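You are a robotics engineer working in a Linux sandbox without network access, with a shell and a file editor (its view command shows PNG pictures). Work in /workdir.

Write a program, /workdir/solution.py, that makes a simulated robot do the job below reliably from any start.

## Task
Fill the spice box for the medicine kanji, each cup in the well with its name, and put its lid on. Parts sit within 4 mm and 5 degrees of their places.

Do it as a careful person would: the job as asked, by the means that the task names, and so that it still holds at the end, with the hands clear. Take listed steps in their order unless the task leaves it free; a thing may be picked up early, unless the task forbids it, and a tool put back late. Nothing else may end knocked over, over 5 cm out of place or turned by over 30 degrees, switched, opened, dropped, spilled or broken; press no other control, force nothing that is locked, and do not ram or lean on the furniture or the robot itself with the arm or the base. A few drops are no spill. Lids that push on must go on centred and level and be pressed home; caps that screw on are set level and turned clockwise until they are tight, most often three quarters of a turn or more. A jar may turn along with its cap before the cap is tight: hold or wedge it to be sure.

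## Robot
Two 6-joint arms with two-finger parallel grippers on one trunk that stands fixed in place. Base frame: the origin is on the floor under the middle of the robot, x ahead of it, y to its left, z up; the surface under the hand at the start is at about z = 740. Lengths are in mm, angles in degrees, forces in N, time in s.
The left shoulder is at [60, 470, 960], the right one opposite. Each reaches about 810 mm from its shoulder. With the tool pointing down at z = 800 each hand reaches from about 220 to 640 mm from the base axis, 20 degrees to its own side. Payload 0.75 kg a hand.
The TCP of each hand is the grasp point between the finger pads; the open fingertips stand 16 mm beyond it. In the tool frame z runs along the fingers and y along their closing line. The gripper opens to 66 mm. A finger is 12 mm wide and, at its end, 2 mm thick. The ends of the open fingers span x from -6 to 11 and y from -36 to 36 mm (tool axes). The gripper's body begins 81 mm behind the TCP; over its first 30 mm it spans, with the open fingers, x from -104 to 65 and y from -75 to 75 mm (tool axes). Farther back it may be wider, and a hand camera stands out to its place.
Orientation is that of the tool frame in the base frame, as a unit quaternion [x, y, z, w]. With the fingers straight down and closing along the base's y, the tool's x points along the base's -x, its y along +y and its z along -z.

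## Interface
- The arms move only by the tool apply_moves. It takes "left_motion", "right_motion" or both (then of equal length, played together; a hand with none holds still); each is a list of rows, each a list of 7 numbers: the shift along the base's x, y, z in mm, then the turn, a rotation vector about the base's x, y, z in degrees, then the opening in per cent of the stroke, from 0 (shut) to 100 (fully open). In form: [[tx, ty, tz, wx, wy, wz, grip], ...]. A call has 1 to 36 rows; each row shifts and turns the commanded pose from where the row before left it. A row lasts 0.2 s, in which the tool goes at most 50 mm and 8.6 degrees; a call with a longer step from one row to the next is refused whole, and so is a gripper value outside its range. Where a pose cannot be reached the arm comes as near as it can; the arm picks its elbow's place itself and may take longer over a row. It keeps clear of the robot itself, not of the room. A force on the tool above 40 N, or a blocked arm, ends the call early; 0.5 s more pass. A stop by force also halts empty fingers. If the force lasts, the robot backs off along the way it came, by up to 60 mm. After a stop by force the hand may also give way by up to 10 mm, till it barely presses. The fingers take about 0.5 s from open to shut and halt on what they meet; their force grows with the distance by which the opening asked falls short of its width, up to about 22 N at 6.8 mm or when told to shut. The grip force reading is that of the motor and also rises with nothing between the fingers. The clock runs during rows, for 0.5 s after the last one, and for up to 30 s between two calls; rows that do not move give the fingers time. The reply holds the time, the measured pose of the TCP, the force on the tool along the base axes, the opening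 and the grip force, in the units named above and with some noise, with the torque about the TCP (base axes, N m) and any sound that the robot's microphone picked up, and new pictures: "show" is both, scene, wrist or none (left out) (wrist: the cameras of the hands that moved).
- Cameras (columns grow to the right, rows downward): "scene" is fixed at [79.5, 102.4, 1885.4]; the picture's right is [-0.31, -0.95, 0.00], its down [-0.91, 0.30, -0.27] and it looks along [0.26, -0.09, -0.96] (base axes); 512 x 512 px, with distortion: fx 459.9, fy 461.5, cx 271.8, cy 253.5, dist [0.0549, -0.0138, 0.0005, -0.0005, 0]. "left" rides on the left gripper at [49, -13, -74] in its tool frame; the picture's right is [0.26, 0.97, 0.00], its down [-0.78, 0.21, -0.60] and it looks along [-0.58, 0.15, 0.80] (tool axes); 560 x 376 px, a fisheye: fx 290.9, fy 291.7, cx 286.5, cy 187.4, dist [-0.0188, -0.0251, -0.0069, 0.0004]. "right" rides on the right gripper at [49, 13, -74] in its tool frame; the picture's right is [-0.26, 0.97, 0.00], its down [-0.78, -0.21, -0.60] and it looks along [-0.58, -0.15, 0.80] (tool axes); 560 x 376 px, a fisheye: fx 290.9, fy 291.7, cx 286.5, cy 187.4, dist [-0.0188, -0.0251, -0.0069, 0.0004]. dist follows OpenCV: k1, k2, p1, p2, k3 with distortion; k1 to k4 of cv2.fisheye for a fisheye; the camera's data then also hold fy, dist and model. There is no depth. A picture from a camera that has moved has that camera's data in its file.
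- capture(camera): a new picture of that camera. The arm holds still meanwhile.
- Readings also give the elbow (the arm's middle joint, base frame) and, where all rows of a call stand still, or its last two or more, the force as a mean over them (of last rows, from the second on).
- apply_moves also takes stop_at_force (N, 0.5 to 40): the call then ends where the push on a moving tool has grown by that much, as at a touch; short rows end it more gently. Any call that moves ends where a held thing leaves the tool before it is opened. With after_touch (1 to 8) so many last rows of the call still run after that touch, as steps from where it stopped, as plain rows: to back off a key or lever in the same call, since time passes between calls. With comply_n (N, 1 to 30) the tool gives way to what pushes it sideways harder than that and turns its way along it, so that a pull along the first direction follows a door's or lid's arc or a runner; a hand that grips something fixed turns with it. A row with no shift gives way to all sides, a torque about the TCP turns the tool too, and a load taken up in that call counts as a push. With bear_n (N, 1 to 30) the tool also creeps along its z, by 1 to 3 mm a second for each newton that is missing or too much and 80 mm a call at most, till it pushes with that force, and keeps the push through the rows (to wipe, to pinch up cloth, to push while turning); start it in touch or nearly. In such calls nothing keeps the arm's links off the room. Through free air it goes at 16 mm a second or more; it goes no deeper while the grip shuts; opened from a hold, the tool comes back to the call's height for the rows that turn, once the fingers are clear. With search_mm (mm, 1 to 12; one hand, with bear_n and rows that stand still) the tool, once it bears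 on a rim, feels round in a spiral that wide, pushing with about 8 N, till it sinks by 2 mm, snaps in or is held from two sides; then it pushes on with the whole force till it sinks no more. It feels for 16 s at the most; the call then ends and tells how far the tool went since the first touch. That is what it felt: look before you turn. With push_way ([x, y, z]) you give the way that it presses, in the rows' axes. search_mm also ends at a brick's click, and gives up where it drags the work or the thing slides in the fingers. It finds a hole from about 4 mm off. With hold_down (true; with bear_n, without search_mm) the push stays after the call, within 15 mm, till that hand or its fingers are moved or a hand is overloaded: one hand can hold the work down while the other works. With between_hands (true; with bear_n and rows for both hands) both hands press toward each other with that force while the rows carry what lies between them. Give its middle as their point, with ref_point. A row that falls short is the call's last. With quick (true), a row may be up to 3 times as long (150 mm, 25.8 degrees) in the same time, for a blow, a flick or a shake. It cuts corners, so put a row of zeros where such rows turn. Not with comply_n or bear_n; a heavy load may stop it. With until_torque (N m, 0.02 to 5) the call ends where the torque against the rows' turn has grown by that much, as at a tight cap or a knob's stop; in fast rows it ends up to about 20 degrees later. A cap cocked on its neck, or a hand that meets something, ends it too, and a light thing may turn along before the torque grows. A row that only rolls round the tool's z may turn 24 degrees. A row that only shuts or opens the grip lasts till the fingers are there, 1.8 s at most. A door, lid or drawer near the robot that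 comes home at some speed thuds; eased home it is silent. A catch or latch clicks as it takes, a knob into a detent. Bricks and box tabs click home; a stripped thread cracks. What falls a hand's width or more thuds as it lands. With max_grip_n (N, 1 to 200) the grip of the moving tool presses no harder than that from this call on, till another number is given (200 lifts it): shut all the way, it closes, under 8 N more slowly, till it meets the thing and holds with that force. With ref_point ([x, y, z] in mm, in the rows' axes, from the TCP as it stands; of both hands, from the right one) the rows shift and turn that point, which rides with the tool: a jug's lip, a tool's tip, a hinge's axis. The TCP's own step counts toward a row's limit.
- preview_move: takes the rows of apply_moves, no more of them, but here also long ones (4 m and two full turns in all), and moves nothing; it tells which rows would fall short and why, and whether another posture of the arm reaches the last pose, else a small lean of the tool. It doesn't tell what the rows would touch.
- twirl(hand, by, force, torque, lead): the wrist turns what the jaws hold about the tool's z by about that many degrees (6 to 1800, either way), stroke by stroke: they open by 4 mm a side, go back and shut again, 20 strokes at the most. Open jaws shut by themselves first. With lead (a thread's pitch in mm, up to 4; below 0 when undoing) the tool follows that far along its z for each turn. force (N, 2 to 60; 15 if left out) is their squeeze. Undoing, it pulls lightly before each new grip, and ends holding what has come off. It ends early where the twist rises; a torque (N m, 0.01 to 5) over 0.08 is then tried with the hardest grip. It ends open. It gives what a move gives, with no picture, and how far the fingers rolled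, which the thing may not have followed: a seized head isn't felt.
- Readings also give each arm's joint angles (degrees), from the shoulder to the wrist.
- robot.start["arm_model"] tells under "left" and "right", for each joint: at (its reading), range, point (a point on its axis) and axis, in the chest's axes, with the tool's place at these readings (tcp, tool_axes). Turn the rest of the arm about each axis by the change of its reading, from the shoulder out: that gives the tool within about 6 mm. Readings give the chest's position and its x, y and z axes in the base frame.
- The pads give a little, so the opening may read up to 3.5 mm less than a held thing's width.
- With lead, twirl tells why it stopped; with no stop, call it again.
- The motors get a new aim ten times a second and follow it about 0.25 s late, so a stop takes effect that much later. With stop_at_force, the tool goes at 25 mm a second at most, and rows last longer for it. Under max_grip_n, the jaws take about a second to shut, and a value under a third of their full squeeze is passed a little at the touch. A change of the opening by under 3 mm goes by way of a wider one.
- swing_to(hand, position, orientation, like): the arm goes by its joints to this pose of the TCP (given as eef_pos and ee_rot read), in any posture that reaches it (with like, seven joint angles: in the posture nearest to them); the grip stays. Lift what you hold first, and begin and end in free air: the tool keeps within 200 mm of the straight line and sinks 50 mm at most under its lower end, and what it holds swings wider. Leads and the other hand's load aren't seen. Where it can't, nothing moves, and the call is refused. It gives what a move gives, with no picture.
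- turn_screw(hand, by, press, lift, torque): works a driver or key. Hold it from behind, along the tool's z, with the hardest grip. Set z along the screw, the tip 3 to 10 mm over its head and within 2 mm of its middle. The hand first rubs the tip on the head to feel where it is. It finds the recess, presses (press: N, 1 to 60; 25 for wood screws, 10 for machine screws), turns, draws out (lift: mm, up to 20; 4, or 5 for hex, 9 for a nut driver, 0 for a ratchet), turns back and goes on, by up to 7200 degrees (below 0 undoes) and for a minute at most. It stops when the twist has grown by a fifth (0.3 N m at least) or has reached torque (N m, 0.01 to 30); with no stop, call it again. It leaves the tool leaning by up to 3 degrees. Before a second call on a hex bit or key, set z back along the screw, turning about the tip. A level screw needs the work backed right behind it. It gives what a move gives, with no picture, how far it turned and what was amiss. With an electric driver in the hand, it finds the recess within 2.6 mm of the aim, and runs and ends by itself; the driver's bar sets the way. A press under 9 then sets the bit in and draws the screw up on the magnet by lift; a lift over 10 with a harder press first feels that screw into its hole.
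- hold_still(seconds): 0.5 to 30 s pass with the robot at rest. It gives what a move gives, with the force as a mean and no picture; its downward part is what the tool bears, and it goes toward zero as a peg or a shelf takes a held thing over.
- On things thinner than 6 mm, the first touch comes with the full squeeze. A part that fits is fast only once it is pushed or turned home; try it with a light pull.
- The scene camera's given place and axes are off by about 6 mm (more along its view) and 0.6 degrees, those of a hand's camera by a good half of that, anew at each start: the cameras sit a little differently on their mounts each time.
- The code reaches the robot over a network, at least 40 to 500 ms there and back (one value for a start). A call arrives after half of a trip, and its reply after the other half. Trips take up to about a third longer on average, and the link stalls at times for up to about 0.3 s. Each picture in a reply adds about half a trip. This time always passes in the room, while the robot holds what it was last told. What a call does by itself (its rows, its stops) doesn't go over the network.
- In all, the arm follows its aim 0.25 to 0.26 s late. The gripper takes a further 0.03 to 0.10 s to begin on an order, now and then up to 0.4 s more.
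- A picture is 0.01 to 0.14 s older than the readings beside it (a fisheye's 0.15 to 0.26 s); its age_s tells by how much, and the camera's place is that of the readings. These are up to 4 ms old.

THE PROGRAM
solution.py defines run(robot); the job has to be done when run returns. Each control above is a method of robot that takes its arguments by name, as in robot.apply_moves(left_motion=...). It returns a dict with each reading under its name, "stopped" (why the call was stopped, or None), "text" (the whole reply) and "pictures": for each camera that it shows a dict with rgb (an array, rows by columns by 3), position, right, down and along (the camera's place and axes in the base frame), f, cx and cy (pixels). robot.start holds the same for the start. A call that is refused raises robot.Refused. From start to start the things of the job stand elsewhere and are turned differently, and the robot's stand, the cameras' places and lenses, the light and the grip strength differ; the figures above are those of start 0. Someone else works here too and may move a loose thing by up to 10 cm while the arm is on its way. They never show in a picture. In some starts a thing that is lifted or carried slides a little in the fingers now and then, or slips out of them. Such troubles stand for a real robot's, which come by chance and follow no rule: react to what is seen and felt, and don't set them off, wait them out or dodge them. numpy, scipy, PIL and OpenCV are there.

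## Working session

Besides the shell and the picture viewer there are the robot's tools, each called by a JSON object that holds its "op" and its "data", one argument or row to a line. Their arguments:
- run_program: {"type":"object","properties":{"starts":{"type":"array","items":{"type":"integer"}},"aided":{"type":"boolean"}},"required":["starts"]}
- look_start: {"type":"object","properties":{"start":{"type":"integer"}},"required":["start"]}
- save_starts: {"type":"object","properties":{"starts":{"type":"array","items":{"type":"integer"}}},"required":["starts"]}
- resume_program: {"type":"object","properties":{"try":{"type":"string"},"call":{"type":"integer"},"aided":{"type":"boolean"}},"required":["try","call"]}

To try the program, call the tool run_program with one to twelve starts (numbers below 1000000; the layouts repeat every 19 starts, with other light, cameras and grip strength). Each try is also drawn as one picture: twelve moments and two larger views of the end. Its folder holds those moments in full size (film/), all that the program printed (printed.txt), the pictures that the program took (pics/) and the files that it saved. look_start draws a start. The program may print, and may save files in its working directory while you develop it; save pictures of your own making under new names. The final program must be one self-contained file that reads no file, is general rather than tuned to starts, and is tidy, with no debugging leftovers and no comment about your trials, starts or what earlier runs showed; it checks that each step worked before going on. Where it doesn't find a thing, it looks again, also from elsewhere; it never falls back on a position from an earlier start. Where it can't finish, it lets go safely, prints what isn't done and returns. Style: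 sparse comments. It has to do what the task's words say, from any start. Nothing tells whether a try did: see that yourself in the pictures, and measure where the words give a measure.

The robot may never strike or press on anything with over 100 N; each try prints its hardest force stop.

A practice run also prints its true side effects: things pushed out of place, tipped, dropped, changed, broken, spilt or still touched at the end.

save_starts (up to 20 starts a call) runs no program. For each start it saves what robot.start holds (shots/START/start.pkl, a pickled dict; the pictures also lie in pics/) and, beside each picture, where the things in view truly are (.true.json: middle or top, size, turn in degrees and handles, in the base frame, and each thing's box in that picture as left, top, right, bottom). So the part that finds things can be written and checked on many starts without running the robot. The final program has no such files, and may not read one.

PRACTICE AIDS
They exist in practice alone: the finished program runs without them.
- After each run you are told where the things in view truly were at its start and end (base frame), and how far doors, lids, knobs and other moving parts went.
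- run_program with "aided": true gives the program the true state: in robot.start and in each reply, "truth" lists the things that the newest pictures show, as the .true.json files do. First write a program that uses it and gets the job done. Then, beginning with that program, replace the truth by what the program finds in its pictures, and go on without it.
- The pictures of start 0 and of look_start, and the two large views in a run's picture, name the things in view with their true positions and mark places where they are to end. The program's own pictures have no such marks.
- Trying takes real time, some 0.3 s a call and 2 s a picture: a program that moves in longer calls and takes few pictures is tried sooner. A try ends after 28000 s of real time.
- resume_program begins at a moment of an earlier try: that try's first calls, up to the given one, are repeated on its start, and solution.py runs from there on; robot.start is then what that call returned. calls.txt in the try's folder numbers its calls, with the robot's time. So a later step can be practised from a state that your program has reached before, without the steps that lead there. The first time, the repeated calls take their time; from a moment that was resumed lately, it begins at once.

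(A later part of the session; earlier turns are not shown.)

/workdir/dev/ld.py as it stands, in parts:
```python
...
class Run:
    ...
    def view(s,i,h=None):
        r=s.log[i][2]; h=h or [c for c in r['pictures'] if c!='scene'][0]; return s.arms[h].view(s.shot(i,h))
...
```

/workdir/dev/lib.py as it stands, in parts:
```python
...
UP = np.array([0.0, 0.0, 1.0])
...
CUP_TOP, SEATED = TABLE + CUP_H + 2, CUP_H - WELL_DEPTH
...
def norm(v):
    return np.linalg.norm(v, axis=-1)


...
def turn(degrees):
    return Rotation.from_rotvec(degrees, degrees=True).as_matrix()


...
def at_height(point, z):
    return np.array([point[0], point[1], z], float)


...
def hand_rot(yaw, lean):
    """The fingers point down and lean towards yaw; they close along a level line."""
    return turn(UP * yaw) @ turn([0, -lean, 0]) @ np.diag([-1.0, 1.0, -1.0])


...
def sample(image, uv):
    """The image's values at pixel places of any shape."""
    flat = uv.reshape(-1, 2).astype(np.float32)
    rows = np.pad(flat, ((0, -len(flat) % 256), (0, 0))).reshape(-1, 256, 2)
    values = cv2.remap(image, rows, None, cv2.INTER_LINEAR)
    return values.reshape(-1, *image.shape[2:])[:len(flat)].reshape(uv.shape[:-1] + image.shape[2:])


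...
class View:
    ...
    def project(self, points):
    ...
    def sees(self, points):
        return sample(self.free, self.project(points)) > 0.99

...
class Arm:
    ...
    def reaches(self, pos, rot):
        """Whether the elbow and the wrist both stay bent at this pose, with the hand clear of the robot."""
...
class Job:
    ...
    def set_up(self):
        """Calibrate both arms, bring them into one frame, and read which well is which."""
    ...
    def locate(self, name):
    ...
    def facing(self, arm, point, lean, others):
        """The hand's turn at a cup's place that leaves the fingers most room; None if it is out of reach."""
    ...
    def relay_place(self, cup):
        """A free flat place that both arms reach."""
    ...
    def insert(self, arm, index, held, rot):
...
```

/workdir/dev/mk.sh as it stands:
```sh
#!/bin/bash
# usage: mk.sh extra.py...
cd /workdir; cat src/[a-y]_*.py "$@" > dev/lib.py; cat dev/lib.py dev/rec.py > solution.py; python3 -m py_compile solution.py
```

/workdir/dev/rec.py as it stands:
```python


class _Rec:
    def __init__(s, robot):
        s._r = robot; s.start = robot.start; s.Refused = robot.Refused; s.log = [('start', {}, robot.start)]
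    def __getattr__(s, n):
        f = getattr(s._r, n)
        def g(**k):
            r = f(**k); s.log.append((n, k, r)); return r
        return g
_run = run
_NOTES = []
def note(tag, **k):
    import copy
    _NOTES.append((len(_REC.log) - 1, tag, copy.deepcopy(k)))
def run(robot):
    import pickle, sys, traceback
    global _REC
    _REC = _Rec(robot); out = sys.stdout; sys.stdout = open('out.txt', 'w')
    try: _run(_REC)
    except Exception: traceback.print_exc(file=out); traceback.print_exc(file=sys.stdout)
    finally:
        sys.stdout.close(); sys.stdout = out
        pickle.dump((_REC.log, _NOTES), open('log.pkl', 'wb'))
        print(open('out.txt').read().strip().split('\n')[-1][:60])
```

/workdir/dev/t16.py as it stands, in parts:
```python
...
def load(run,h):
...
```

{"op": "run_program", "data": {
  "starts": [100,101,102,103,104,105]
}}

```text
start 100: the program ran to its end; ended at 403 s after 225 calls; force stops 0; side effects: none; picture: runs/036_start100/film.png
truly, at the start (base frame, mm): spice box middle [468.0, -37.0, 760.0], turned -92.0 degrees; turmeric cup middle [431.0, 154.0, 767.0], turned -97.0 degrees; cumin cup middle [357.0, 329.0, 767.0], turned -104.0 degrees; cress cup middle [664.0, 482.0, 763.0], turned 155.0 degrees; ginger cup middle [444.0, 310.0, 767.0], turned 106.0 degrees; pepper cup middle [382.0, 452.0, 763.0], turned 7.0 degrees; fenugreek cup middle [640.0, 306.0, 763.0], turned 133.0 degrees; cardamom cup middle [526.0, 309.0, 767.0], turned -114.0 degrees; spice box lid middle [441.0, -323.0, 775.0], turned -66.0 degrees; chilli cup middle [437.0, 238.0, 767.0], turned -104.0 degrees; mustard cup middle [352.0, 244.0, 767.0], turned -97.0 degrees; cream tray middle [437.0, 238.0, 745.0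], turned -94.0 degrees; paste cup middle [747.0, 265.0, 776.0], turned -90.0 degrees; leaflet middle [730.0, -22.0, 873.0], turned -87.0 degrees; small cooker middle [832.0, 375.0, 794.0], turned -90.0 degrees
truly, at the end (base frame, mm): spice box middle [468.0, -37.0, 760.0], turned -92.0 degrees; turmeric cup middle [468.0, -37.0, 776.0], turned -106.0 degrees; cress cup middle [525.0, -72.0, 776.0], turned 67.0 degrees; ginger cup middle [527.0, -6.0, 776.0], turned 72.0 degrees; pepper cup middle [469.0, 31.0, 776.0], turned 14.0 degrees; fenugreek cup middle [411.0, -2.0, 776.0], turned 96.0 degrees; cardamom cup middle [407.0, -69.0, 776.0], turned -137.0 degrees; spice box lid middle [468.0, -36.0, 806.0], turned -40.0 degrees; mustard cup middle [352.0, 244.0, 767.0], turned -97.0 degrees; chilli cup middle [437.0, 238.0, 767.0], turned -104.0 degrees; cream tray middle [437.0, 238.0, 745.0], turned -94.0 degrees
The box is filled and its lid is on.

start 101: the program ran to its end; ended at 427 s after 210 calls; force stops 0; side effects: none; picture: runs/036_start101/film.png
truly, at the start (base frame, mm): spice box middle [427.0, -9.0, 760.0], turned -98.0 degrees; turmeric cup middle [384.0, 195.0, 767.0], turned -96.0 degrees; cumin cup middle [308.0, 369.0, 767.0], turned -103.0 degrees; cress cup middle [482.0, 483.0, 763.0], turned -146.0 degrees; ginger cup middle [278.0, 212.0, 767.0], turned -31.0 degrees; pepper cup middle [383.0, 531.0, 763.0], turned 24.0 degrees; fenugreek cup middle [453.0, 355.0, 767.0], turned -175.0 degrees; cardamom cup middle [615.0, 336.0, 763.0], turned 25.0 degrees; spice box lid middle [480.0, -324.0, 775.0], turned 180.0 degrees; chilli cup middle [388.0, 280.0, 767.0], turned -103.0 degrees;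 mustard cup middle [303.0, 284.0, 767.0], turned -96.0 degrees; cream tray middle [388.0, 280.0, 745.0], turned -93.0 degrees; leaflet middle [687.0, 15.0, 873.0], turned -90.0 degrees; paste cup middle [697.0, 315.0, 776.0], turned -90.0 degrees
truly, at the end (base frame, mm): spice box middle [427.0, -9.0, 760.0], turned -98.0 degrees; turmeric cup middle [426.0, -8.0, 776.0], turned -107.0 degrees; cress cup middle [481.0, -49.0, 776.0], turned 109.0 degrees; ginger cup middle [489.0, 17.0, 776.0], turned 3.0 degrees; pepper cup middle [436.0, 59.0, 776.0], turned 7.0 degrees; fenugreek cup middle [374.0, 33.0, 776.0], turned 147.0 degrees; cardamom cup middle [364.0, -34.0, 776.0], turned 5.0 degrees; spice box lid middle [428.0, -8.0, 806.0], turned -148.0 degrees; mustard cup middle [303.0, 285.0, 767.0], turned -96.0 degrees; chilli cup middle [388.0, 280.0, 767.0], turned -103.0 degrees; cream tray middle [388.0, 280.0, 745.0], turned -93.0 degrees; paste cup middle [697.0, 315.0, 776.0], turned -90.0 degrees
The box is filled and its lid is on.

start 102: the program ran to its end; ended at 476 s after 265 calls; force stops 0; side effects: none; picture: runs/036_start102/film.png
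truly, at the start (base frame, mm): spice box middle [471.0, -152.0, 760.0], turned -92.0 degrees; turmeric cup middle [518.0, 366.0, 763.0], turned 178.0 degrees; cumin cup middle [356.0, 217.0, 767.0], turned 117.0 degrees; cress cup middle [327.0, 359.0, 763.0], turned -144.0 degrees; ginger cup middle [337.0, 50.0, 767.0], turned -164.0 degrees; pepper cup middle [506.0, 185.0, 767.0], turned -17.0 degrees; fenugreek cup middle [485.0, 38.0, 767.0], turned 116.0 degrees; cardamom cup middle [432.0, 211.0, 767.0], turned -75.0 degrees; spice box lid middle [517.0, -507.0, 775.0], turned 20.0 degrees; mustard cup middle [352.0, 121.0, 767.0], turned -89.0 degrees; chilli cup middle [437.0, 126.0, 767.0], turned -96.0 degrees; cream tray middle [437.0, 126.0, 745.0], turned -86.0 degrees
truly, at the end (base frame, mm): spice box middle [471.0, -152.0, 760.0], turned -92.0 degrees; turmeric cup middle [470.0, -152.0, 776.0], turned 108.0 degrees; cumin cup middle [468.0, -219.0, 776.0], turned 71.0 degrees; cress cup middle [528.0, -188.0, 776.0], turned 158.0 degrees; ginger cup middle [530.0, -121.0, 776.0], turned 171.0 degrees; pepper cup middle [473.0, -83.0, 776.0], turned -80.0 degrees; fenugreek cup middle [413.0, -116.0, 776.0], turned 91.0 degrees; cardamom cup middle [410.0, -184.0, 776.0], turned -136.0 degrees; spice box lid middle [470.0, -152.0, 806.0], turned 63.0 degrees; mustard cup middle [352.0, 121.0, 767.0], turned -89.0 degrees; chilli cup middle [437.0, 126.0, 767.0], turned -96.0 degrees; cream tray middle [437.0, 126.0, 745.0], turned -86.0 degrees
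the cardamom cup is not where it was
The box is filled and its lid is on.

start 103: the program ran to its end; ended at 451 s after 254 calls; force stops 0; side effects: none; picture: runs/036_start103/film.png
truly, at the start (base frame, mm): spice box middle [431.0, -176.0, 760.0], turned 92.0 degrees; turmeric cup middle [397.0, 42.0, 767.0], turned -93.0 degrees; cumin cup middle [292.0, 212.0, 767.0], turned -9.0 degrees; cress cup middle [605.0, 151.0, 763.0], turned -67.0 degrees; ginger cup middle [298.0, 43.0, 767.0], turned 40.0 degrees; pepper cup middle [419.0, 296.0, 763.0], turned 160.0 degrees; fenugreek cup middle [486.0, 129.0, 767.0], turned -115.0 degrees; cardamom cup middle [363.0, 212.0, 767.0], turned -102.0 degrees; spice box lid middle [458.0, -516.0, 775.0], turned -108.0 degrees; mustard cup middle [312.0, 127.0, 767.0], turned -93.0 degrees; chilli cup middle [397.0, 127.0, 767.0], turned -100.0 degrees; cream tray middle [397.0, 127.0, 745.0], turned -90.0 degrees; leaflet middle [677.0, -139.0, 873.0], turned -93.0 degrees; paste cup middle [697.0, 165.0, 776.0], turned -90.0 degrees
truly, at the end (base frame, mm): spice box middle [431.0, -176.0, 760.0], turned 92.0 degrees; turmeric cup middle [431.0, -176.0, 776.0], turned -111.0 degrees; cumin cup middle [428.0, -109.0, 776.0], turned -67.0 degrees; cress cup middle [371.0, -145.0, 776.0], turned -133.0 degrees; ginger cup middle [372.0, -212.0, 776.0], turned 15.0 degrees; pepper cup middle [434.0, -244.0, 776.0], turned 91.0 degrees; fenugreek cup middle [490.0, -208.0, 776.0], turned -172.0 degrees; cardamom cup middle [488.0, -140.0, 776.0], turned -161.0 degrees; spice box lid middle [431.0, -177.0, 806.0], turned -63.0 degrees; mustard cup middle [311.0, 127.0, 767.0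], turned -93.0 degrees; chilli cup middle [396.0, 128.0, 767.0], turned -100.0 degrees; cream tray middle [396.0, 127.0, 745.0], turned -90.0 degrees
the cress cup is not where it was
The box is filled and its lid is on.

start 104: the program ran to its end; ended at 427 s after 246 calls; force stops 0; side effects: none; picture: runs/036_start104/film.png
truly, at the start (base frame, mm): spice box middle [424.0, -101.0, 760.0], turned -87.0 degrees; turmeric cup middle [403.0, 122.0, 767.0], turned -102.0 degrees; cumin cup middle [406.0, 443.0, 763.0], turned -102.0 degrees; cress cup middle [482.0, 200.0, 767.0], turned -79.0 degrees; ginger cup middle [300.0, 286.0, 767.0], turned -41.0 degrees; pepper cup middle [449.0, 280.0, 767.0], turned 61.0 degrees; fenugreek cup middle [599.0, 182.0, 763.0], turned -49.0 degrees; cardamom cup middle [505.0, 384.0, 763.0], turned 96.0 degrees; spice box lid middle [430.0, -420.0, 775.0], turned -110.0 degrees; chilli cup middle [397.0, 200.0, 767.0], turned -100.0 degrees; cream tray middle [397.0, 200.0, 745.0], turned -90.0 degrees; mustard cup middle [312.0, 200.0, 767.0], turned -93.0 degrees; paste cup middle [697.0, 215.0, 776.0], turned -90.0 degrees; leaflet middle [690.0, -86.0, 873.0], turned -88.0 degrees; small cooker middle [782.0, 325.0, 794.0], turned -90.0 degrees
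truly, at the end (base frame, mm): spice box middle [423.0, -101.0, 760.0], turned -87.0 degrees; turmeric cup middle [423.0, -100.0, 776.0], turned -74.0 degrees; cumin cup middle [428.0, -169.0, 776.0], turned -167.0 degrees; cress cup middle [484.0, -132.0, 776.0], turned -139.0 degrees; ginger cup middle [480.0, -65.0, 776.0], turned -90.0 degrees; pepper cup middle [420.0, -33.0, 776.0], turned 58.0 degrees; fenugreek cup middle [363.0, -70.0, 776.0], turned -82.0 degrees; spice box lid middle [423.0, -100.0, 806.0], turned -72.0 degrees; mustard cup middle [312.0, 200.0, 767.0], turned -93.0 degrees; chilli cup middle [397.0, 200.0, 767.0], turned -100.0 degrees; cream tray middle [397.0, 200.0, 745.0], turned -90.0 degrees
the ginger cup is not where it was
The box is filled and its lid is on.

start 105: the program ran to its end; ended at 519 s after 269 calls; force stops 0; side effects: none; picture: runs/036_start105/film.png
truly, at the start (base frame, mm): spice box middle [478.0, -60.0, 760.0], turned -108.0 degrees; turmeric cup middle [636.0, 254.0, 763.0], turned 147.0 degrees; cumin cup middle [627.0, 338.0, 763.0], turned 133.0 degrees; cress cup middle [499.0, 324.0, 767.0], turned 135.0 degrees; ginger cup middle [399.0, 322.0, 767.0], turned 158.0 degrees; pepper cup middle [316.0, 464.0, 763.0], turned -5.0 degrees; fenugreek cup middle [480.0, 156.0, 767.0], turned 16.0 degrees; cardamom cup middle [466.0, 492.0, 763.0], turned -149.0 degrees; spice box lid middle [511.0, -382.0, 775.0], turned -172.0 degrees; chilli cup middle [432.0, 235.0, 767.0], turned -101.0 degrees; mustard cup middle [347.0, 237.0, 767.0], turned -94.0 degrees; cream tray middle [432.0, 235.0, 745.0], turned -91.0 degrees; paste cup middle [747.0, 265.0, 776.0],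 turned -90.0 degrees
truly, at the end (base frame, mm): spice box middle [478.0, -60.0, 760.0], turned -108.0 degrees; turmeric cup middle [477.0, -60.0, 776.0], turned 116.0 degrees; cumin cup middle [457.0, -125.0, 776.0], turned 63.0 degrees; cress cup middle [523.0, -111.0, 776.0], turned 108.0 degrees; ginger cup middle [544.0, -46.0, 776.0], turned 98.0 degrees; pepper cup middle [498.0, 5.0, 776.0], turned -57.0 degrees; fenugreek cup middle [431.0, -10.0, 776.0], turned -8.0 degrees; cardamom cup middle [410.0, -75.0, 776.0], turned 152.0 degrees; spice box lid middle [476.0, -60.0, 806.0], turned -139.0 degrees; mustard cup middle [347.0, 237.0, 767.0], turned -94.0 degrees; chilli cup middle [432.0, 235.0, 767.0], turned -101.0 degrees; cream tray middle [432.0, 235.0, 745.0], turned -91.0 degrees
the left arm stopped in row 8 (left hand): the held thing left the tool; the commanded pose is now the measured one
The box is filled and its lid is on.
```

```bash
cd /workdir && ls runs/036_start100 runs/036_start100/film; ls runs/036_start100/pics | tail -16 | tr '\n' ' '; tail -3 runs/036_start100/calls.txt
```

```text
runs/036_start100:
calls.txt
film
film.png
pics
printed.txt
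solution.py

runs/036_start100/film:
00_0s.png
01_27s.png
02_47s.png
03_69s.png
04_93s.png
05_117s.png
06_141s.png
07_179s.png
08_222s.png
09_277s.png
10_325s.png
11_403s.png
232_left.json 232_left.png 241_left.json 241_left.png 243_right.json 243_right.png 245_right.json 245_right.png 246_right.json 246_right.png 249_right.json 249_right.png 263_right.json 263_right.png 264_right.json 264_right.png 223 396.2 s apply_moves
224 400.0 s apply_moves
225 403.0 s apply_moves
```

```bash
cd /workdir && cat > dev/chk.py <<'EOF'
import sys,glob,cv2,numpy as np
tiles=[]
for d in sorted(glob.glob(f'/workdir/runs/{sys.argv[1]}_start*')):
    fs=sorted(glob.glob(d+'/pics/*_right.png'))
    a=cv2.imread(fs[-4])[:,90:470]; b=cv2.imread(fs[-1])[:,90:470]
    cv2.putText(a,d.split('start')[-1],(5,365),0,0.9,(0,255,255),2); tiles.append(np.hstack([a[:, :],cv2.resize(b,(190,188))[np.r_[0:188,0:188]*0+np.r_[0:188,[187]*188]]]))
while len(tiles)%3: tiles.append(0*tiles[0])
cv2.imwrite('/workdir/v/a.png',np.vstack([np.hstack(tiles[i:i+3]) for i in range(0,len(tiles),3)]))
EOF
python3 dev/chk.py 036; cat > dev/meas.py <<'EOF'
import sys,re,numpy as np
ORDER=["turmeric","ginger","cress","cumin","cardamom","fenugreek","pepper"]
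for line in sys.stdin:
    p=line.split(); name=p[0]; v=np.array([float(x) if x!='-' else np.nan for x in p[1:]]); box,yaw,pts=v[:2],v[2],v[3:].reshape(-1,2)
    want=[box]+[box+68*np.array([np.cos(a),np.sin(a)]) for a in np.radians(yaw+120-60*np.arange(6))]+[box]
    print(name,np.round(np.linalg.norm(pts-want,axis=1),1))
EOF
python3 dev/meas.py <<'EOF'
100 468 -37 -92 468 -37 527 -6 525 -72 - - 407 -69 411 -2 469 31 468 -36
101 427 -9 -98 426 -8 489 17 481 -49 - - 364 -34 374 33 436 59 428 -8
102 471 -152 -92 470 -152 530 -121 528 -188 468 -219 410 -184 413 -116 473 -83 470 -152
103 431 -176 92 431 -176 372 -212 371 -145 428 -109 488 -140 490 -208 434 -244 431 -177
104 423 -101 -87 423 -100 480 -65 484 -132 428 -169 - - 363 -70 420 -33 423 -100
105 478 -60 -108 477 -60 544 -46 523 -111 457 -125 410 -75 431 -10 498 5 476 -60
EOF
```

```text
100 [0.  1.4 1.2 nan 1.  1.2 1.4 1. ]
101 [1.4 1.2 1.9 nan 0.5 0.6 0.8 1.4]
102 [1.  1.4 0.7 1.1 1.  0.3 1.1 1. ]
103 [0.  1.3 0.9 1.1 0.7 1.  0.6 1. ]
104 [1.  1.  0.4 1.4 nan 0.6 0.6 1. ]
105 [1.  0.5 0.7 0.3 1.7 1.6 1.1 2. ]
```

View /workdir/v/a.png

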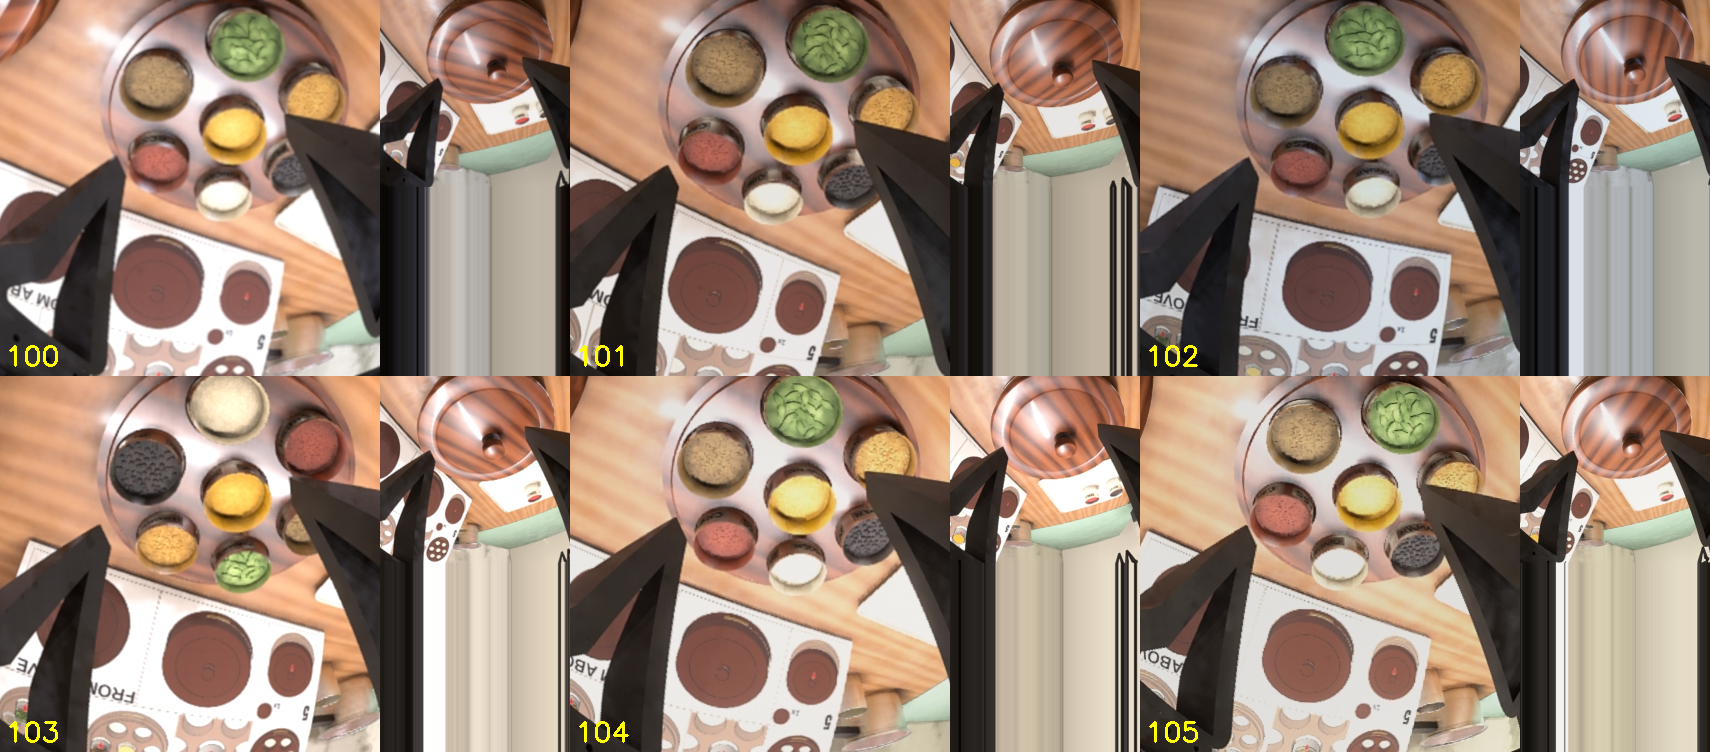

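```bash
cd /workdir && cat > dev/u66.py <<'EOF'
import cv2,numpy as np,glob
a=cv2.imread('runs/036_start103/film/11_403s.png') if False else cv2.imread(sorted(glob.glob('runs/036_start103/film/*'))[-1]); print(a.shape)
b=cv2.imread('start0/pics/000_scene.png'); print(b.shape)
from ld import *
R=Run('runs/031_start58'); best=[]
P=np.array([670,-98,873.])
for i,(n,k,r) in enumerate(R.log):
    if isinstance(r,dict) and r.get('pictures') and i>0:
        h=[c for c in r['pictures'] if c!='scene']
        if not h: continue
        v=R.view(i,h[0]); 
        for lean in (0,):
            g=np.stack(np.meshgrid(np.linspace(185,-185,1110),np.linspace(135,-135,810)),-1)
            G=P+g[...,:1]*[0,1,0]+g[...,1:]*np.array([0.26,0,0.966])
            best.append((v.sees(G[::30,::30]).mean()-norm(v.pos-P)/2000,i,h[0]))
best.sort(reverse=True); print(best[:4])
ims=[sample(R.view(i,h).rgb,R.view(i,h).project(G))[...,::-1] for _,i,h in best[:1]]
cv2.imwrite('v/a.png',np.hstack(ims+[cv2.resize(b,(810,810))]))
EOF
python3 dev/u66.py
```

```text
(400, 640, 3)
(512, 512, 3)
[(np.float64(0.6521530794201458), 10, 'left'), (np.float64(0.5869627782988825), 218, 'right'), (np.float64(0.5079562913727473), 7, 'right'), (np.float64(0.455709423104554), 5, 'right')][ WARN:0@5.909] global loadsave.cpp:1063 imwrite_ Unsupported depth image for selected encoder is fallbacked to CV_8U.
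```

View /workdir/v/a.png

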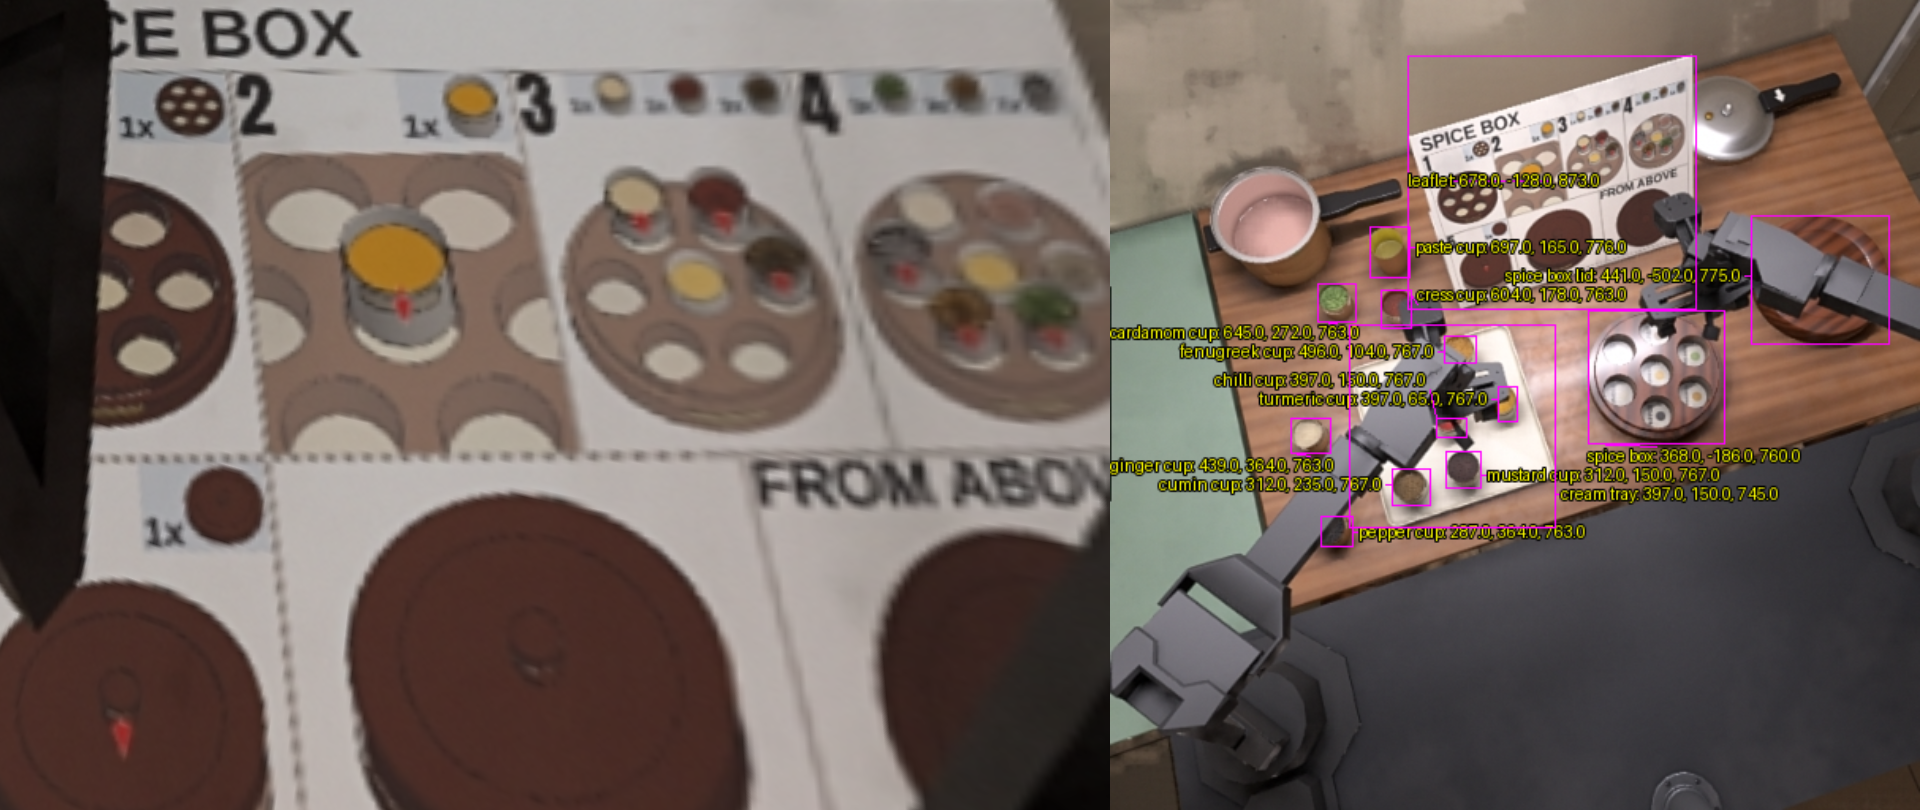

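{"op": "run_program", "data": {
  "starts": [106,107,108,109,110,111,112]
}}

```text
start 106: the program ran to its end; ended at 379 s after 215 calls; force stops 0; side effects: none; picture: runs/037_start106/film.png
truly, at the start (base frame, mm): spice box middle [464.0, -64.0, 760.0], turned -98.0 degrees; turmeric cup middle [429.0, 155.0, 767.0], turned -95.0 degrees; cumin cup middle [322.0, 428.0, 763.0], turned -148.0 degrees; cress cup middle [640.0, 223.0, 763.0], turned 19.0 degrees; ginger cup middle [344.0, 159.0, 767.0], turned -88.0 degrees; pepper cup middle [509.0, 237.0, 767.0], turned 99.0 degrees; fenugreek cup middle [514.0, 152.0, 767.0], turned -102.0 degrees; cardamom cup middle [499.0, 340.0, 767.0], turned 133.0 degrees; spice box lid middle [418.0, -355.0, 775.0], turned -108.0 degrees; chilli cup middle [433.0, 240.0, 767.0], turned -102.0 degrees; mustard cup middle [348.0, 244.0, 767.0], turned -95.0 degrees; cream tray middle [433.0, 240.0, 745.0], turned -92.0 degrees; paste cup middle [747.0, 265.0, 776.0], turned -90.0 degrees; leaflet middle [716.0, -38.0, 873.0], turned -89.0 degrees
truly, at the end (base frame, mm): spice box middle [464.0, -64.0, 760.0], turned -98.0 degrees; turmeric cup middle [463.0, -64.0, 776.0], turned -68.0 degrees; cress cup middle [516.0, -106.0, 776.0], turned -57.0 degrees; ginger cup middle [526.0, -39.0, 776.0], turned -121.0 degrees; pepper cup middle [473.0, 3.0, 776.0], turned 88.0 degrees; fenugreek cup middle [409.0, -22.0, 776.0], turned -122.0 degrees; cardamom cup middle [400.0, -89.0, 776.0], turned 126.0 degrees; spice box lid middle [463.0, -63.0, 806.0], turned -80.0 degrees; mustard cup middle [348.0, 244.0, 767.0], turned -95.0 degrees; chilli cup middle [433.0, 240.0, 767.0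], turned -102.0 degrees; cream tray middle [433.0, 240.0, 745.0], turned -92.0 degrees
The box is filled and its lid is on.

start 107: the program ran to its end; ended at 312 s after 171 calls; force stops 0; side effects: none; picture: runs/037_start107/film.png
truly, at the start (base frame, mm): spice box middle [411.0, 25.0, 760.0], turned -94.0 degrees; turmeric cup middle [592.0, 303.0, 763.0], turned -68.0 degrees; cumin cup middle [453.0, 522.0, 763.0], turned -147.0 degrees; cress cup middle [531.0, 508.0, 763.0], turned 178.0 degrees; ginger cup middle [305.0, 390.0, 767.0], turned -88.0 degrees; pepper cup middle [414.0, 215.0, 767.0], turned 112.0 degrees; fenugreek cup middle [583.0, 393.0, 763.0], turned -179.0 degrees; cardamom cup middle [487.0, 372.0, 767.0], turned 119.0 degrees; spice box lid middle [421.0, -286.0, 775.0], turned 77.0 degrees; chilli cup middle [397.0, 300.0, 767.0], turned -100.0 degrees; mustard cup middle [312.0, 300.0, 767.0], turned -93.0 degrees; cream tray middle [397.0, 300.0, 745.0], turned -90.0 degrees; leaflet middle [691.0, 30.0, 873.0], turned -90.0 degrees; paste cup middle [697.0, 315.0, 776.0], turned -90.0 degrees
truly, at the end (base frame, mm): spice box middle [411.0, 26.0, 760.0], turned -94.0 degrees; turmeric cup middle [412.0, 26.0, 776.0], turned -105.0 degrees; cress cup middle [467.0, -12.0, 776.0], turned 123.0 degrees; ginger cup middle [473.0, 55.0, 776.0], turned -54.0 degrees; pepper cup middle [417.0, 94.0, 776.0], turned 112.0 degrees; fenugreek cup middle [355.0, 63.0, 776.0], turned 135.0 degrees; cardamom cup middle [349.0, -4.0, 776.0], turned 104.0 degrees; spice box lid middle [411.0, 27.0, 806.0], turned 105.0 degrees; mustard cup middle [312.0, 300.0, 767.0], turned -93.0 degrees; chilli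 cup middle [397.0, 300.0, 767.0], turned -100.0 degrees; cream tray middle [397.0, 300.0, 745.0], turned -90.0 degrees; paste cup middle [697.0, 315.0, 776.0], turned -90.0 degrees
The box is filled and its lid is on.

start 108: the program ran to its end; ended at 408 s after 242 calls; force stops 0; side effects: none; picture: runs/037_start108/film.png
truly, at the start (base frame, mm): spice box middle [408.0, -140.0, 760.0], turned -107.0 degrees; turmeric cup middle [397.0, 65.0, 767.0], turned -93.0 degrees; cumin cup middle [354.0, 225.0, 767.0], turned 27.0 degrees; cress cup middle [454.0, 226.0, 767.0], turned 2.0 degrees; ginger cup middle [312.0, 65.0, 767.0], turned -86.0 degrees; pepper cup middle [303.0, 351.0, 763.0], turned -108.0 degrees; fenugreek cup middle [423.0, 357.0, 763.0], turned 179.0 degrees; cardamom cup middle [503.0, 75.0, 767.0], turned 60.0 degrees; spice box lid middle [448.0, -509.0, 775.0], turned -74.0 degrees; mustard cup middle [312.0, 150.0, 767.0], turned -93.0 degrees; chilli cup middle [397.0, 150.0, 767.0], turned -100.0 degrees; leaflet middle [683.0, -119.0, 873.0], turned -91.0 degrees; cream tray middle [397.0, 150.0, 745.0], turned -90.0 degrees
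truly, at the end (base frame, mm): spice box middle [408.0, -140.0, 760.0], turned -107.0 degrees; turmeric cup middle [407.0, -140.0, 776.0], turned -107.0 degrees; cumin cup middle [388.0, -205.0, 776.0], turned -20.0 degrees; cress cup middle [454.0, -189.0, 776.0], turned -79.0 degrees; ginger cup middle [473.0, -125.0, 776.0], turned -105.0 degrees; pepper cup middle [427.0, -74.0, 776.0], turned -101.0 degrees; fenugreek cup middle [360.0, -90.0, 776.0], turned 176.0 degrees; spice box lid middle [407.0, -140.0, 806.0], turned -25.0 degrees; mustard cup middle [312.0, 150.0, 767.0], turned -93.0 degrees; chilli cup middle [397.0, 150.0, 767.0], turned -100.0 degrees; cream tray middle [397.0, 150.0, 745.0], turned -90.0 degrees
the ginger cup is not where it was
The box is filled and its lid is on.

start 109: the program ran to its end; ended at 404 s after 238 calls; force stops 0; side effects: none; picture: runs/037_start109/film.png
truly, at the start (base frame, mm): spice box middle [458.0, -61.0, 760.0], turned -72.0 degrees; turmeric cup middle [417.0, 158.0, 767.0], turned -176.0 degrees; cumin cup middle [349.0, 315.0, 767.0], turned -101.0 degrees; cress cup middle [310.0, 417.0, 763.0], turned -130.0 degrees; ginger cup middle [346.0, 145.0, 767.0], turned -87.0 degrees; pepper cup middle [638.0, 391.0, 763.0], turned -107.0 degrees; fenugreek cup middle [506.0, 130.0, 767.0], turned 76.0 degrees; cardamom cup middle [623.0, 243.0, 763.0], turned -22.0 degrees; spice box lid middle [455.0, -362.0, 775.0], turned -59.0 degrees; mustard cup middle [348.0, 230.0, 767.0], turned -94.0 degrees; chilli cup middle [433.0, 229.0, 767.0], turned -101.0 degrees; cream tray middle [433.0, 229.0, 745.0], turned -91.0 degrees; leaflet middle [727.0, -31.0, 873.0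], turned -92.0 degrees
truly, at the end (base frame, mm): spice box middle [458.0, -61.0, 760.0], turned -72.0 degrees; turmeric cup middle [458.0, -60.0, 776.0], turned 132.0 degrees; cumin cup middle [478.0, -126.0, 776.0], turned -168.0 degrees; cress cup middle [524.0, -75.0, 776.0], turned -157.0 degrees; ginger cup middle [504.0, -11.0, 776.0], turned -118.0 degrees; pepper cup middle [437.0, 4.0, 776.0], turned -170.0 degrees; fenugreek cup middle [391.0, -46.0, 776.0], turned 56.0 degrees; spice box lid middle [458.0, -60.0, 806.0], turned -29.0 degrees; mustard cup middle [348.0, 230.0, 767.0], turned -94.0 degrees; chilli cup middle [433.0, 229.0, 767.0], turned -101.0 degrees; cream tray middle [433.0, 229.0, 745.0], turned -91.0 degrees
the right camera's pictures of the box do not agree
The box is filled and its lid is on.

start 110: the program ran to its end; ended at 478 s after 254 calls; force stops 0; side effects: none; picture: runs/037_start110/film.png
truly, at the start (base frame, mm): spice box middle [415.0, -138.0, 760.0], turned 10.0 degrees; turmeric cup middle [467.0, 81.0, 767.0], turned 179.0 degrees; cumin cup middle [362.0, 235.0, 767.0], turned -100.0 degrees; cress cup middle [610.0, 218.0, 763.0], turned -61.0 degrees; ginger cup middle [362.0, 65.0, 767.0], turned -86.0 degrees; pepper cup middle [400.0, 391.0, 763.0], turned 93.0 degrees; fenugreek cup middle [541.0, 128.0, 767.0], turned 136.0 degrees; cardamom cup middle [563.0, 379.0, 763.0], turned -33.0 degrees; spice box lid middle [449.0, -409.0, 775.0], turned 84.0 degrees; mustard cup middle [362.0, 150.0, 767.0], turned -93.0 degrees; chilli cup middle [447.0, 150.0, 767.0], turned -100.0 degrees; cream tray middle [447.0, 150.0, 745.0], turned -90.0 degrees
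truly, at the end (base frame, mm): spice box middle [414.0, -137.0, 760.0], turned 10.0 degrees; cumin cup middle [482.0, -126.0, 776.0], turned -169.0 degrees; cress cup middle [438.0, -73.0, 776.0], turned -83.0 degrees; pepper cup middle [348.0, -148.0, 776.0], turned 63.0 degrees; cardamom cup middle [458.0, -189.0, 776.0], turned -59.0 degrees; spice box lid middle [415.0, -136.0, 806.0], turned 119.0 degrees; mustard cup middle [361.0, 150.0, 767.0], turned -93.0 degrees; chilli cup middle [446.0, 150.0, 767.0], turned -100.0 degrees; cream tray middle [445.0, 150.0, 745.0], turned -90.0 degrees
the ginger cup is not where it was
The box is filled and its lid is on.

start 111: the program ran to its end; ended at 450 s after 227 calls; force stops 0; side effects: none; picture: runs/037_start111/film.png
truly, at the start (base frame, mm): spice box middle [429.0, -106.0, 760.0], turned -95.0 degrees; turmeric cup middle [397.0, 115.0, 767.0], turned -93.0 degrees; cumin cup middle [496.0, 397.0, 763.0], turned 164.0 degrees; cress cup middle [582.0, 220.0, 763.0], turned -17.0 degrees; ginger cup middle [312.0, 115.0, 767.0], turned -86.0 degrees; pepper cup middle [645.0, 349.0, 763.0], turned -117.0 degrees; fenugreek cup middle [494.0, 143.0, 767.0], turned 109.0 degrees; cardamom cup middle [359.0, 276.0, 767.0], turned 134.0 degrees; spice box lid middle [435.0, -471.0, 775.0], turned -72.0 degrees; mustard cup middle [312.0, 200.0, 767.0], turned -93.0 degrees; chilli cup middle [397.0, 200.0, 767.0], turned -100.0 degrees; cream tray middle [397.0, 200.0, 745.0], turned -90.0 degrees; leaflet middle [685.0, -87.0, 873.0], turned -91.0 degrees; paste cup middle [697.0, 215.0, 776.0], turned -90.0 degrees
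truly, at the end (base frame, mm): spice box middle [429.0, -107.0, 760.0], turned -95.0 degrees; turmeric cup middle [429.0, -108.0, 776.0], turned -83.0 degrees; cumin cup middle [423.0, -174.0, 776.0], turned 89.0 degrees; cress cup middle [485.0, -145.0, 776.0], turned -90.0 degrees; ginger cup middle [490.0, -78.0, 776.0], turned -110.0 degrees; pepper cup middle [434.0, -38.0, 776.0], turned -143.0 degrees; fenugreek cup middle [374.0, -68.0, 776.0], turned 87.0 degrees; cardamom cup middle [367.0, -136.0, 776.0], turned 64.0 degrees; spice box lid middle [429.0, -108.0, 806.0], turned -27.0 degrees; mustard cup middle [312.0, 200.0, 767.0], turned -93.0 degrees; chilli cup middle [397.0, 200.0, 767.0], turned -100.0 degrees; cream tray middle [397.0, 200.0, 745.0], turned -90.0 degrees
the cumin cup is not where it was
The box is filled and its lid is on.

start 112: the program ran to its end; ended at 192 s after 102 calls; force stops 0; side effects: none; picture: runs/037_start112/film.png
truly, at the start (base frame, mm): spice box middle [478.0, -12.0, 760.0], turned -91.0 degrees; turmeric cup middle [447.0, 165.0, 767.0], turned -93.0 degrees; cumin cup middle [668.0, 215.0, 763.0], turned 66.0 degrees; cress cup middle [550.0, 243.0, 767.0], turned -166.0 degrees; ginger cup middle [364.0, 466.0, 763.0], turned -176.0 degrees; pepper cup middle [614.0, 415.0, 763.0], turned 168.0 degrees; fenugreek cup middle [532.0, 165.0, 767.0], turned -100.0 degrees; cardamom cup middle [506.0, 325.0, 767.0], turned 16.0 degrees; spice box lid middle [406.0, -275.0, 775.0], turned -99.0 degrees; mustard cup middle [362.0, 250.0, 767.0], turned -93.0 degrees; chilli cup middle [447.0, 250.0, 767.0], turned -100.0 degrees; cream tray middle [447.0, 250.0, 745.0],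 turned -90.0 degrees; leaflet middle [734.0, -49.0, 873.0], turned -86.0 degrees
truly, at the end (base frame, mm): spice box middle [478.0, -12.0, 760.0], turned -91.0 degrees; turmeric cup middle [477.0, -11.0, 776.0], turned -104.0 degrees; cumin cup middle [668.0, 215.0, 763.0], turned 66.0 degrees; cress cup middle [550.0, 243.0, 767.0], turned -166.0 degrees; ginger cup middle [364.0, 466.0, 763.0], turned -176.0 degrees; pepper cup middle [614.0, 415.0, 763.0], turned 168.0 degrees; fenugreek cup middle [532.0, 165.0, 767.0], turned -100.0 degrees; cardamom cup middle [506.0, 325.0, 767.0], turned 16.0 degrees; spice box lid middle [406.0, -275.0, 775.0], turned -99.0 degrees; mustard cup middle [362.0, 250.0, 767.0], turned -93.0 degrees; chilli cup middle [447.0, 250.0, 767.0], turned -100.0 degrees; cream tray middle [447.0, 250.0, 745.0], turned -90.0 degrees
the ginger cup is out of reach
the ginger cup is out of reach
the ginger cup is out of reach
the ginger cup is out of reach
the ginger cup is out of reach
the ginger cup is out of reach
Stopped: the ginger cup is not in its well. Not in place: the ginger cup, the cress cup, the cumin cup, the cardamom cup, the fenugreek cup, the pepper cup, the lid.
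```

```bash
cd /workdir && cat > dev/u67.py <<'EOF'
# replays set-up and first survey of one logged try per layout; stores the Job state
import sys,pickle,glob,io,contextlib,importlib,numpy as np,re
sys.path.insert(0,'/workdir/dev')
from multiprocessing import Pool
import lib as L; L.note=lambda *a,**k:None
def one(d):
    log,_=pickle.load(open(d+'/log.pkl','rb'))
    class Fake:
        Refused=KeyError; start=log[0][2]; n=0
        def __getattr__(s,name):
            def g(**k):
                s.n+=1; assert log[s.n][0]==name and log[s.n][1].get('show')==k.get('show'); return log[s.n][2]
            return g
    try:
        with contextlib.redirect_stdout(io.StringIO()):
            job=L.Job(Fake()); job.set_up(); job.locate('turmeric')
    except Exception as e: return d,None
    for a in job.arms: a.robot=None; a.reply=None
    job.table_views=None
    return d,job
if __name__=='__main__':
    ds=[d for d in sorted(glob.glob('runs/02[3-6]_*')+glob.glob('runs/03[0125]_*')) if glob.glob(d+'/log.pkl')]
    with Pool(4) as p: res=[r for r in p.map(one,ds) if r[1]]
    pickle.dump(res,open('dev/jobs.pkl','wb')); print(len(ds),len(res),sorted({int(d.split('start')[1])%19 for d,_ in res}))
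EOF
time python3 dev/u67.py; cat > dev/u68.py <<'EOF'
import sys,pickle,copy,io,contextlib,time,numpy as np
sys.path.insert(0,'/workdir/dev')
from lib import *; import lib; lib.note=lambda *a,**k:None
np.set_printoptions(precision=0,suppress=True)
for d,job in pickle.load(open('dev/jobs.pkl','rb')):
    if int(d.split('start')[1])%19!=17: continue
    cup=job.cups['ginger']; job.cups.pop('turmeric'); place=job.relay_place(cup); print(d,cup.top,place,job.front)
    for p in (cup.top,place): print([ln for ln in range(0,28,3) if job.facing(job.left,at_height(p,CUP_TOP),ln,[]) is not None])
EOF
python3 dev/u68.py
```

```text
35 33 [0, 1, 2, 3, 4, 5, 6, 7, 8, 9, 10, 11, 12, 13, 14, 15, 16, 18]
real	2m31.446s
user	4m45.757s
sys	0m8.262s
```

```bash
cd /workdir && cat > dev/x12.py <<'EOF'

def run(robot):
    job = Job(robot); job.set_up(); job.locate('turmeric'); print('done\n')
EOF
bash dev/mk.sh dev/x12.py
```

```text
(no output)
```

{"op": "run_program", "data": {
  "starts": [112],
  "aided": true
}}

```text
start 112: the program ran to its end; ended at 49 s after 21 calls; force stops 0; side effects: none; picture: runs/038_start112/film.png
truly, at the start (base frame, mm): spice box middle [478.0, -12.0, 760.0], turned -91.0 degrees; turmeric cup middle [447.0, 165.0, 767.0], turned -93.0 degrees; cumin cup middle [668.0, 215.0, 763.0], turned 66.0 degrees; cress cup middle [550.0, 243.0, 767.0], turned -166.0 degrees; ginger cup middle [364.0, 466.0, 763.0], turned -176.0 degrees; pepper cup middle [614.0, 415.0, 763.0], turned 168.0 degrees; fenugreek cup middle [532.0, 165.0, 767.0], turned -100.0 degrees; cardamom cup middle [506.0, 325.0, 767.0], turned 16.0 degrees; spice box lid middle [406.0, -275.0, 775.0], turned -99.0 degrees; mustard cup middle [362.0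, 250.0, 767.0], turned -93.0 degrees; chilli cup middle [447.0, 250.0, 767.0], turned -100.0 degrees; cream tray middle [447.0, 250.0, 745.0], turned -90.0 degrees; leaflet middle [734.0, -49.0, 873.0], turned -86.0 degrees
truly, at the end (base frame, mm): spice box middle [478.0, -12.0, 760.0], turned -91.0 degrees; turmeric cup middle [447.0, 165.0, 767.0], turned -93.0 degrees; cumin cup middle [668.0, 215.0, 763.0], turned 66.0 degrees; cress cup middle [550.0, 243.0, 767.0], turned -166.0 degrees; ginger cup middle [364.0, 466.0, 763.0], turned -176.0 degrees; pepper cup middle [614.0, 415.0, 763.0], turned 168.0 degrees; fenugreek cup middle [532.0, 165.0, 767.0], turned -100.0 degrees; cardamom cup middle [506.0, 325.0, 767.0], turned 16.0 degrees; spice box lid middle [406.0, -275.0, 775.0], turned -99.0 degrees; mustard cup middle [362.0, 250.0, 767.0], turned -93.0 degrees; chilli cup middle [447.0, 250.0, 767.0], turned -100.0 degrees; cream tray middle [447.0, 250.0, 745.0], turned -90.0 degrees
done
```

```bash
cd /workdir && cat > dev/u69.py <<'EOF'
from u67 import *
res=pickle.load(open('dev/jobs.pkl','rb')); res.append(one('runs/038_start112')); pickle.dump(res,open('dev/jobs.pkl','wb'))
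EOF
python3 dev/u69.py && python3 dev/u68.py && cat > dev/u70.py <<'EOF'
import sys,pickle,numpy as np
sys.path.insert(0,'/workdir/dev')
from lib import *; import lib; lib.note=lambda *a,**k:None
d,job=pickle.load(open('dev/jobs.pkl','rb'))[-1]; a=job.left
for r in range(200,760,30):
    p=at_height(a.shoulder+turn(UP*-20)@[r,0,0],CUP_TOP)
    print(r,[ln for ln in range(-21,40,3) if a.reaches(p,hand_rot(-20,ln))][::1][:1],[ln for ln in range(-21,40,3) if a.reaches(p,hand_rot(-20,ln))][-1:],'any swing',[ln for ln in range(-21,40,3) if job.facing(a,p,ln,[]) is not None][-1:])
EOF
python3 dev/u70.py
```

```text
runs/038_start112 [362. 469. 788.] [ 352. -111.  740.] 361.6356040742848
[0, 3, 6, 9]
[21, 24, 27]
200 [-21] [0] any swing [39]
230 [-21] [3] any swing [3]
260 [-21] [6] any swing [6]
290 [-21] [6] any swing [9]
320 [-21] [9] any swing [12]
350 [-21] [9] any swing [15]
380 [-21] [12] any swing [18]
410 [-21] [15] any swing [21]
440 [-21] [18] any swing [21]
470 [-21] [18] any swing [24]
500 [-21] [21] any swing [27]
530 [-15] [24] any swing [30]
560 [-6] [27] any swing [33]
590 [3] [30] any swing [36]
620 [12] [33] any swing [39]
650 [21] [36] any swing [39]
680 [30] [39] any swing [39]
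710 [39] [39] any swing [39]
740 [] [] any swing []
```

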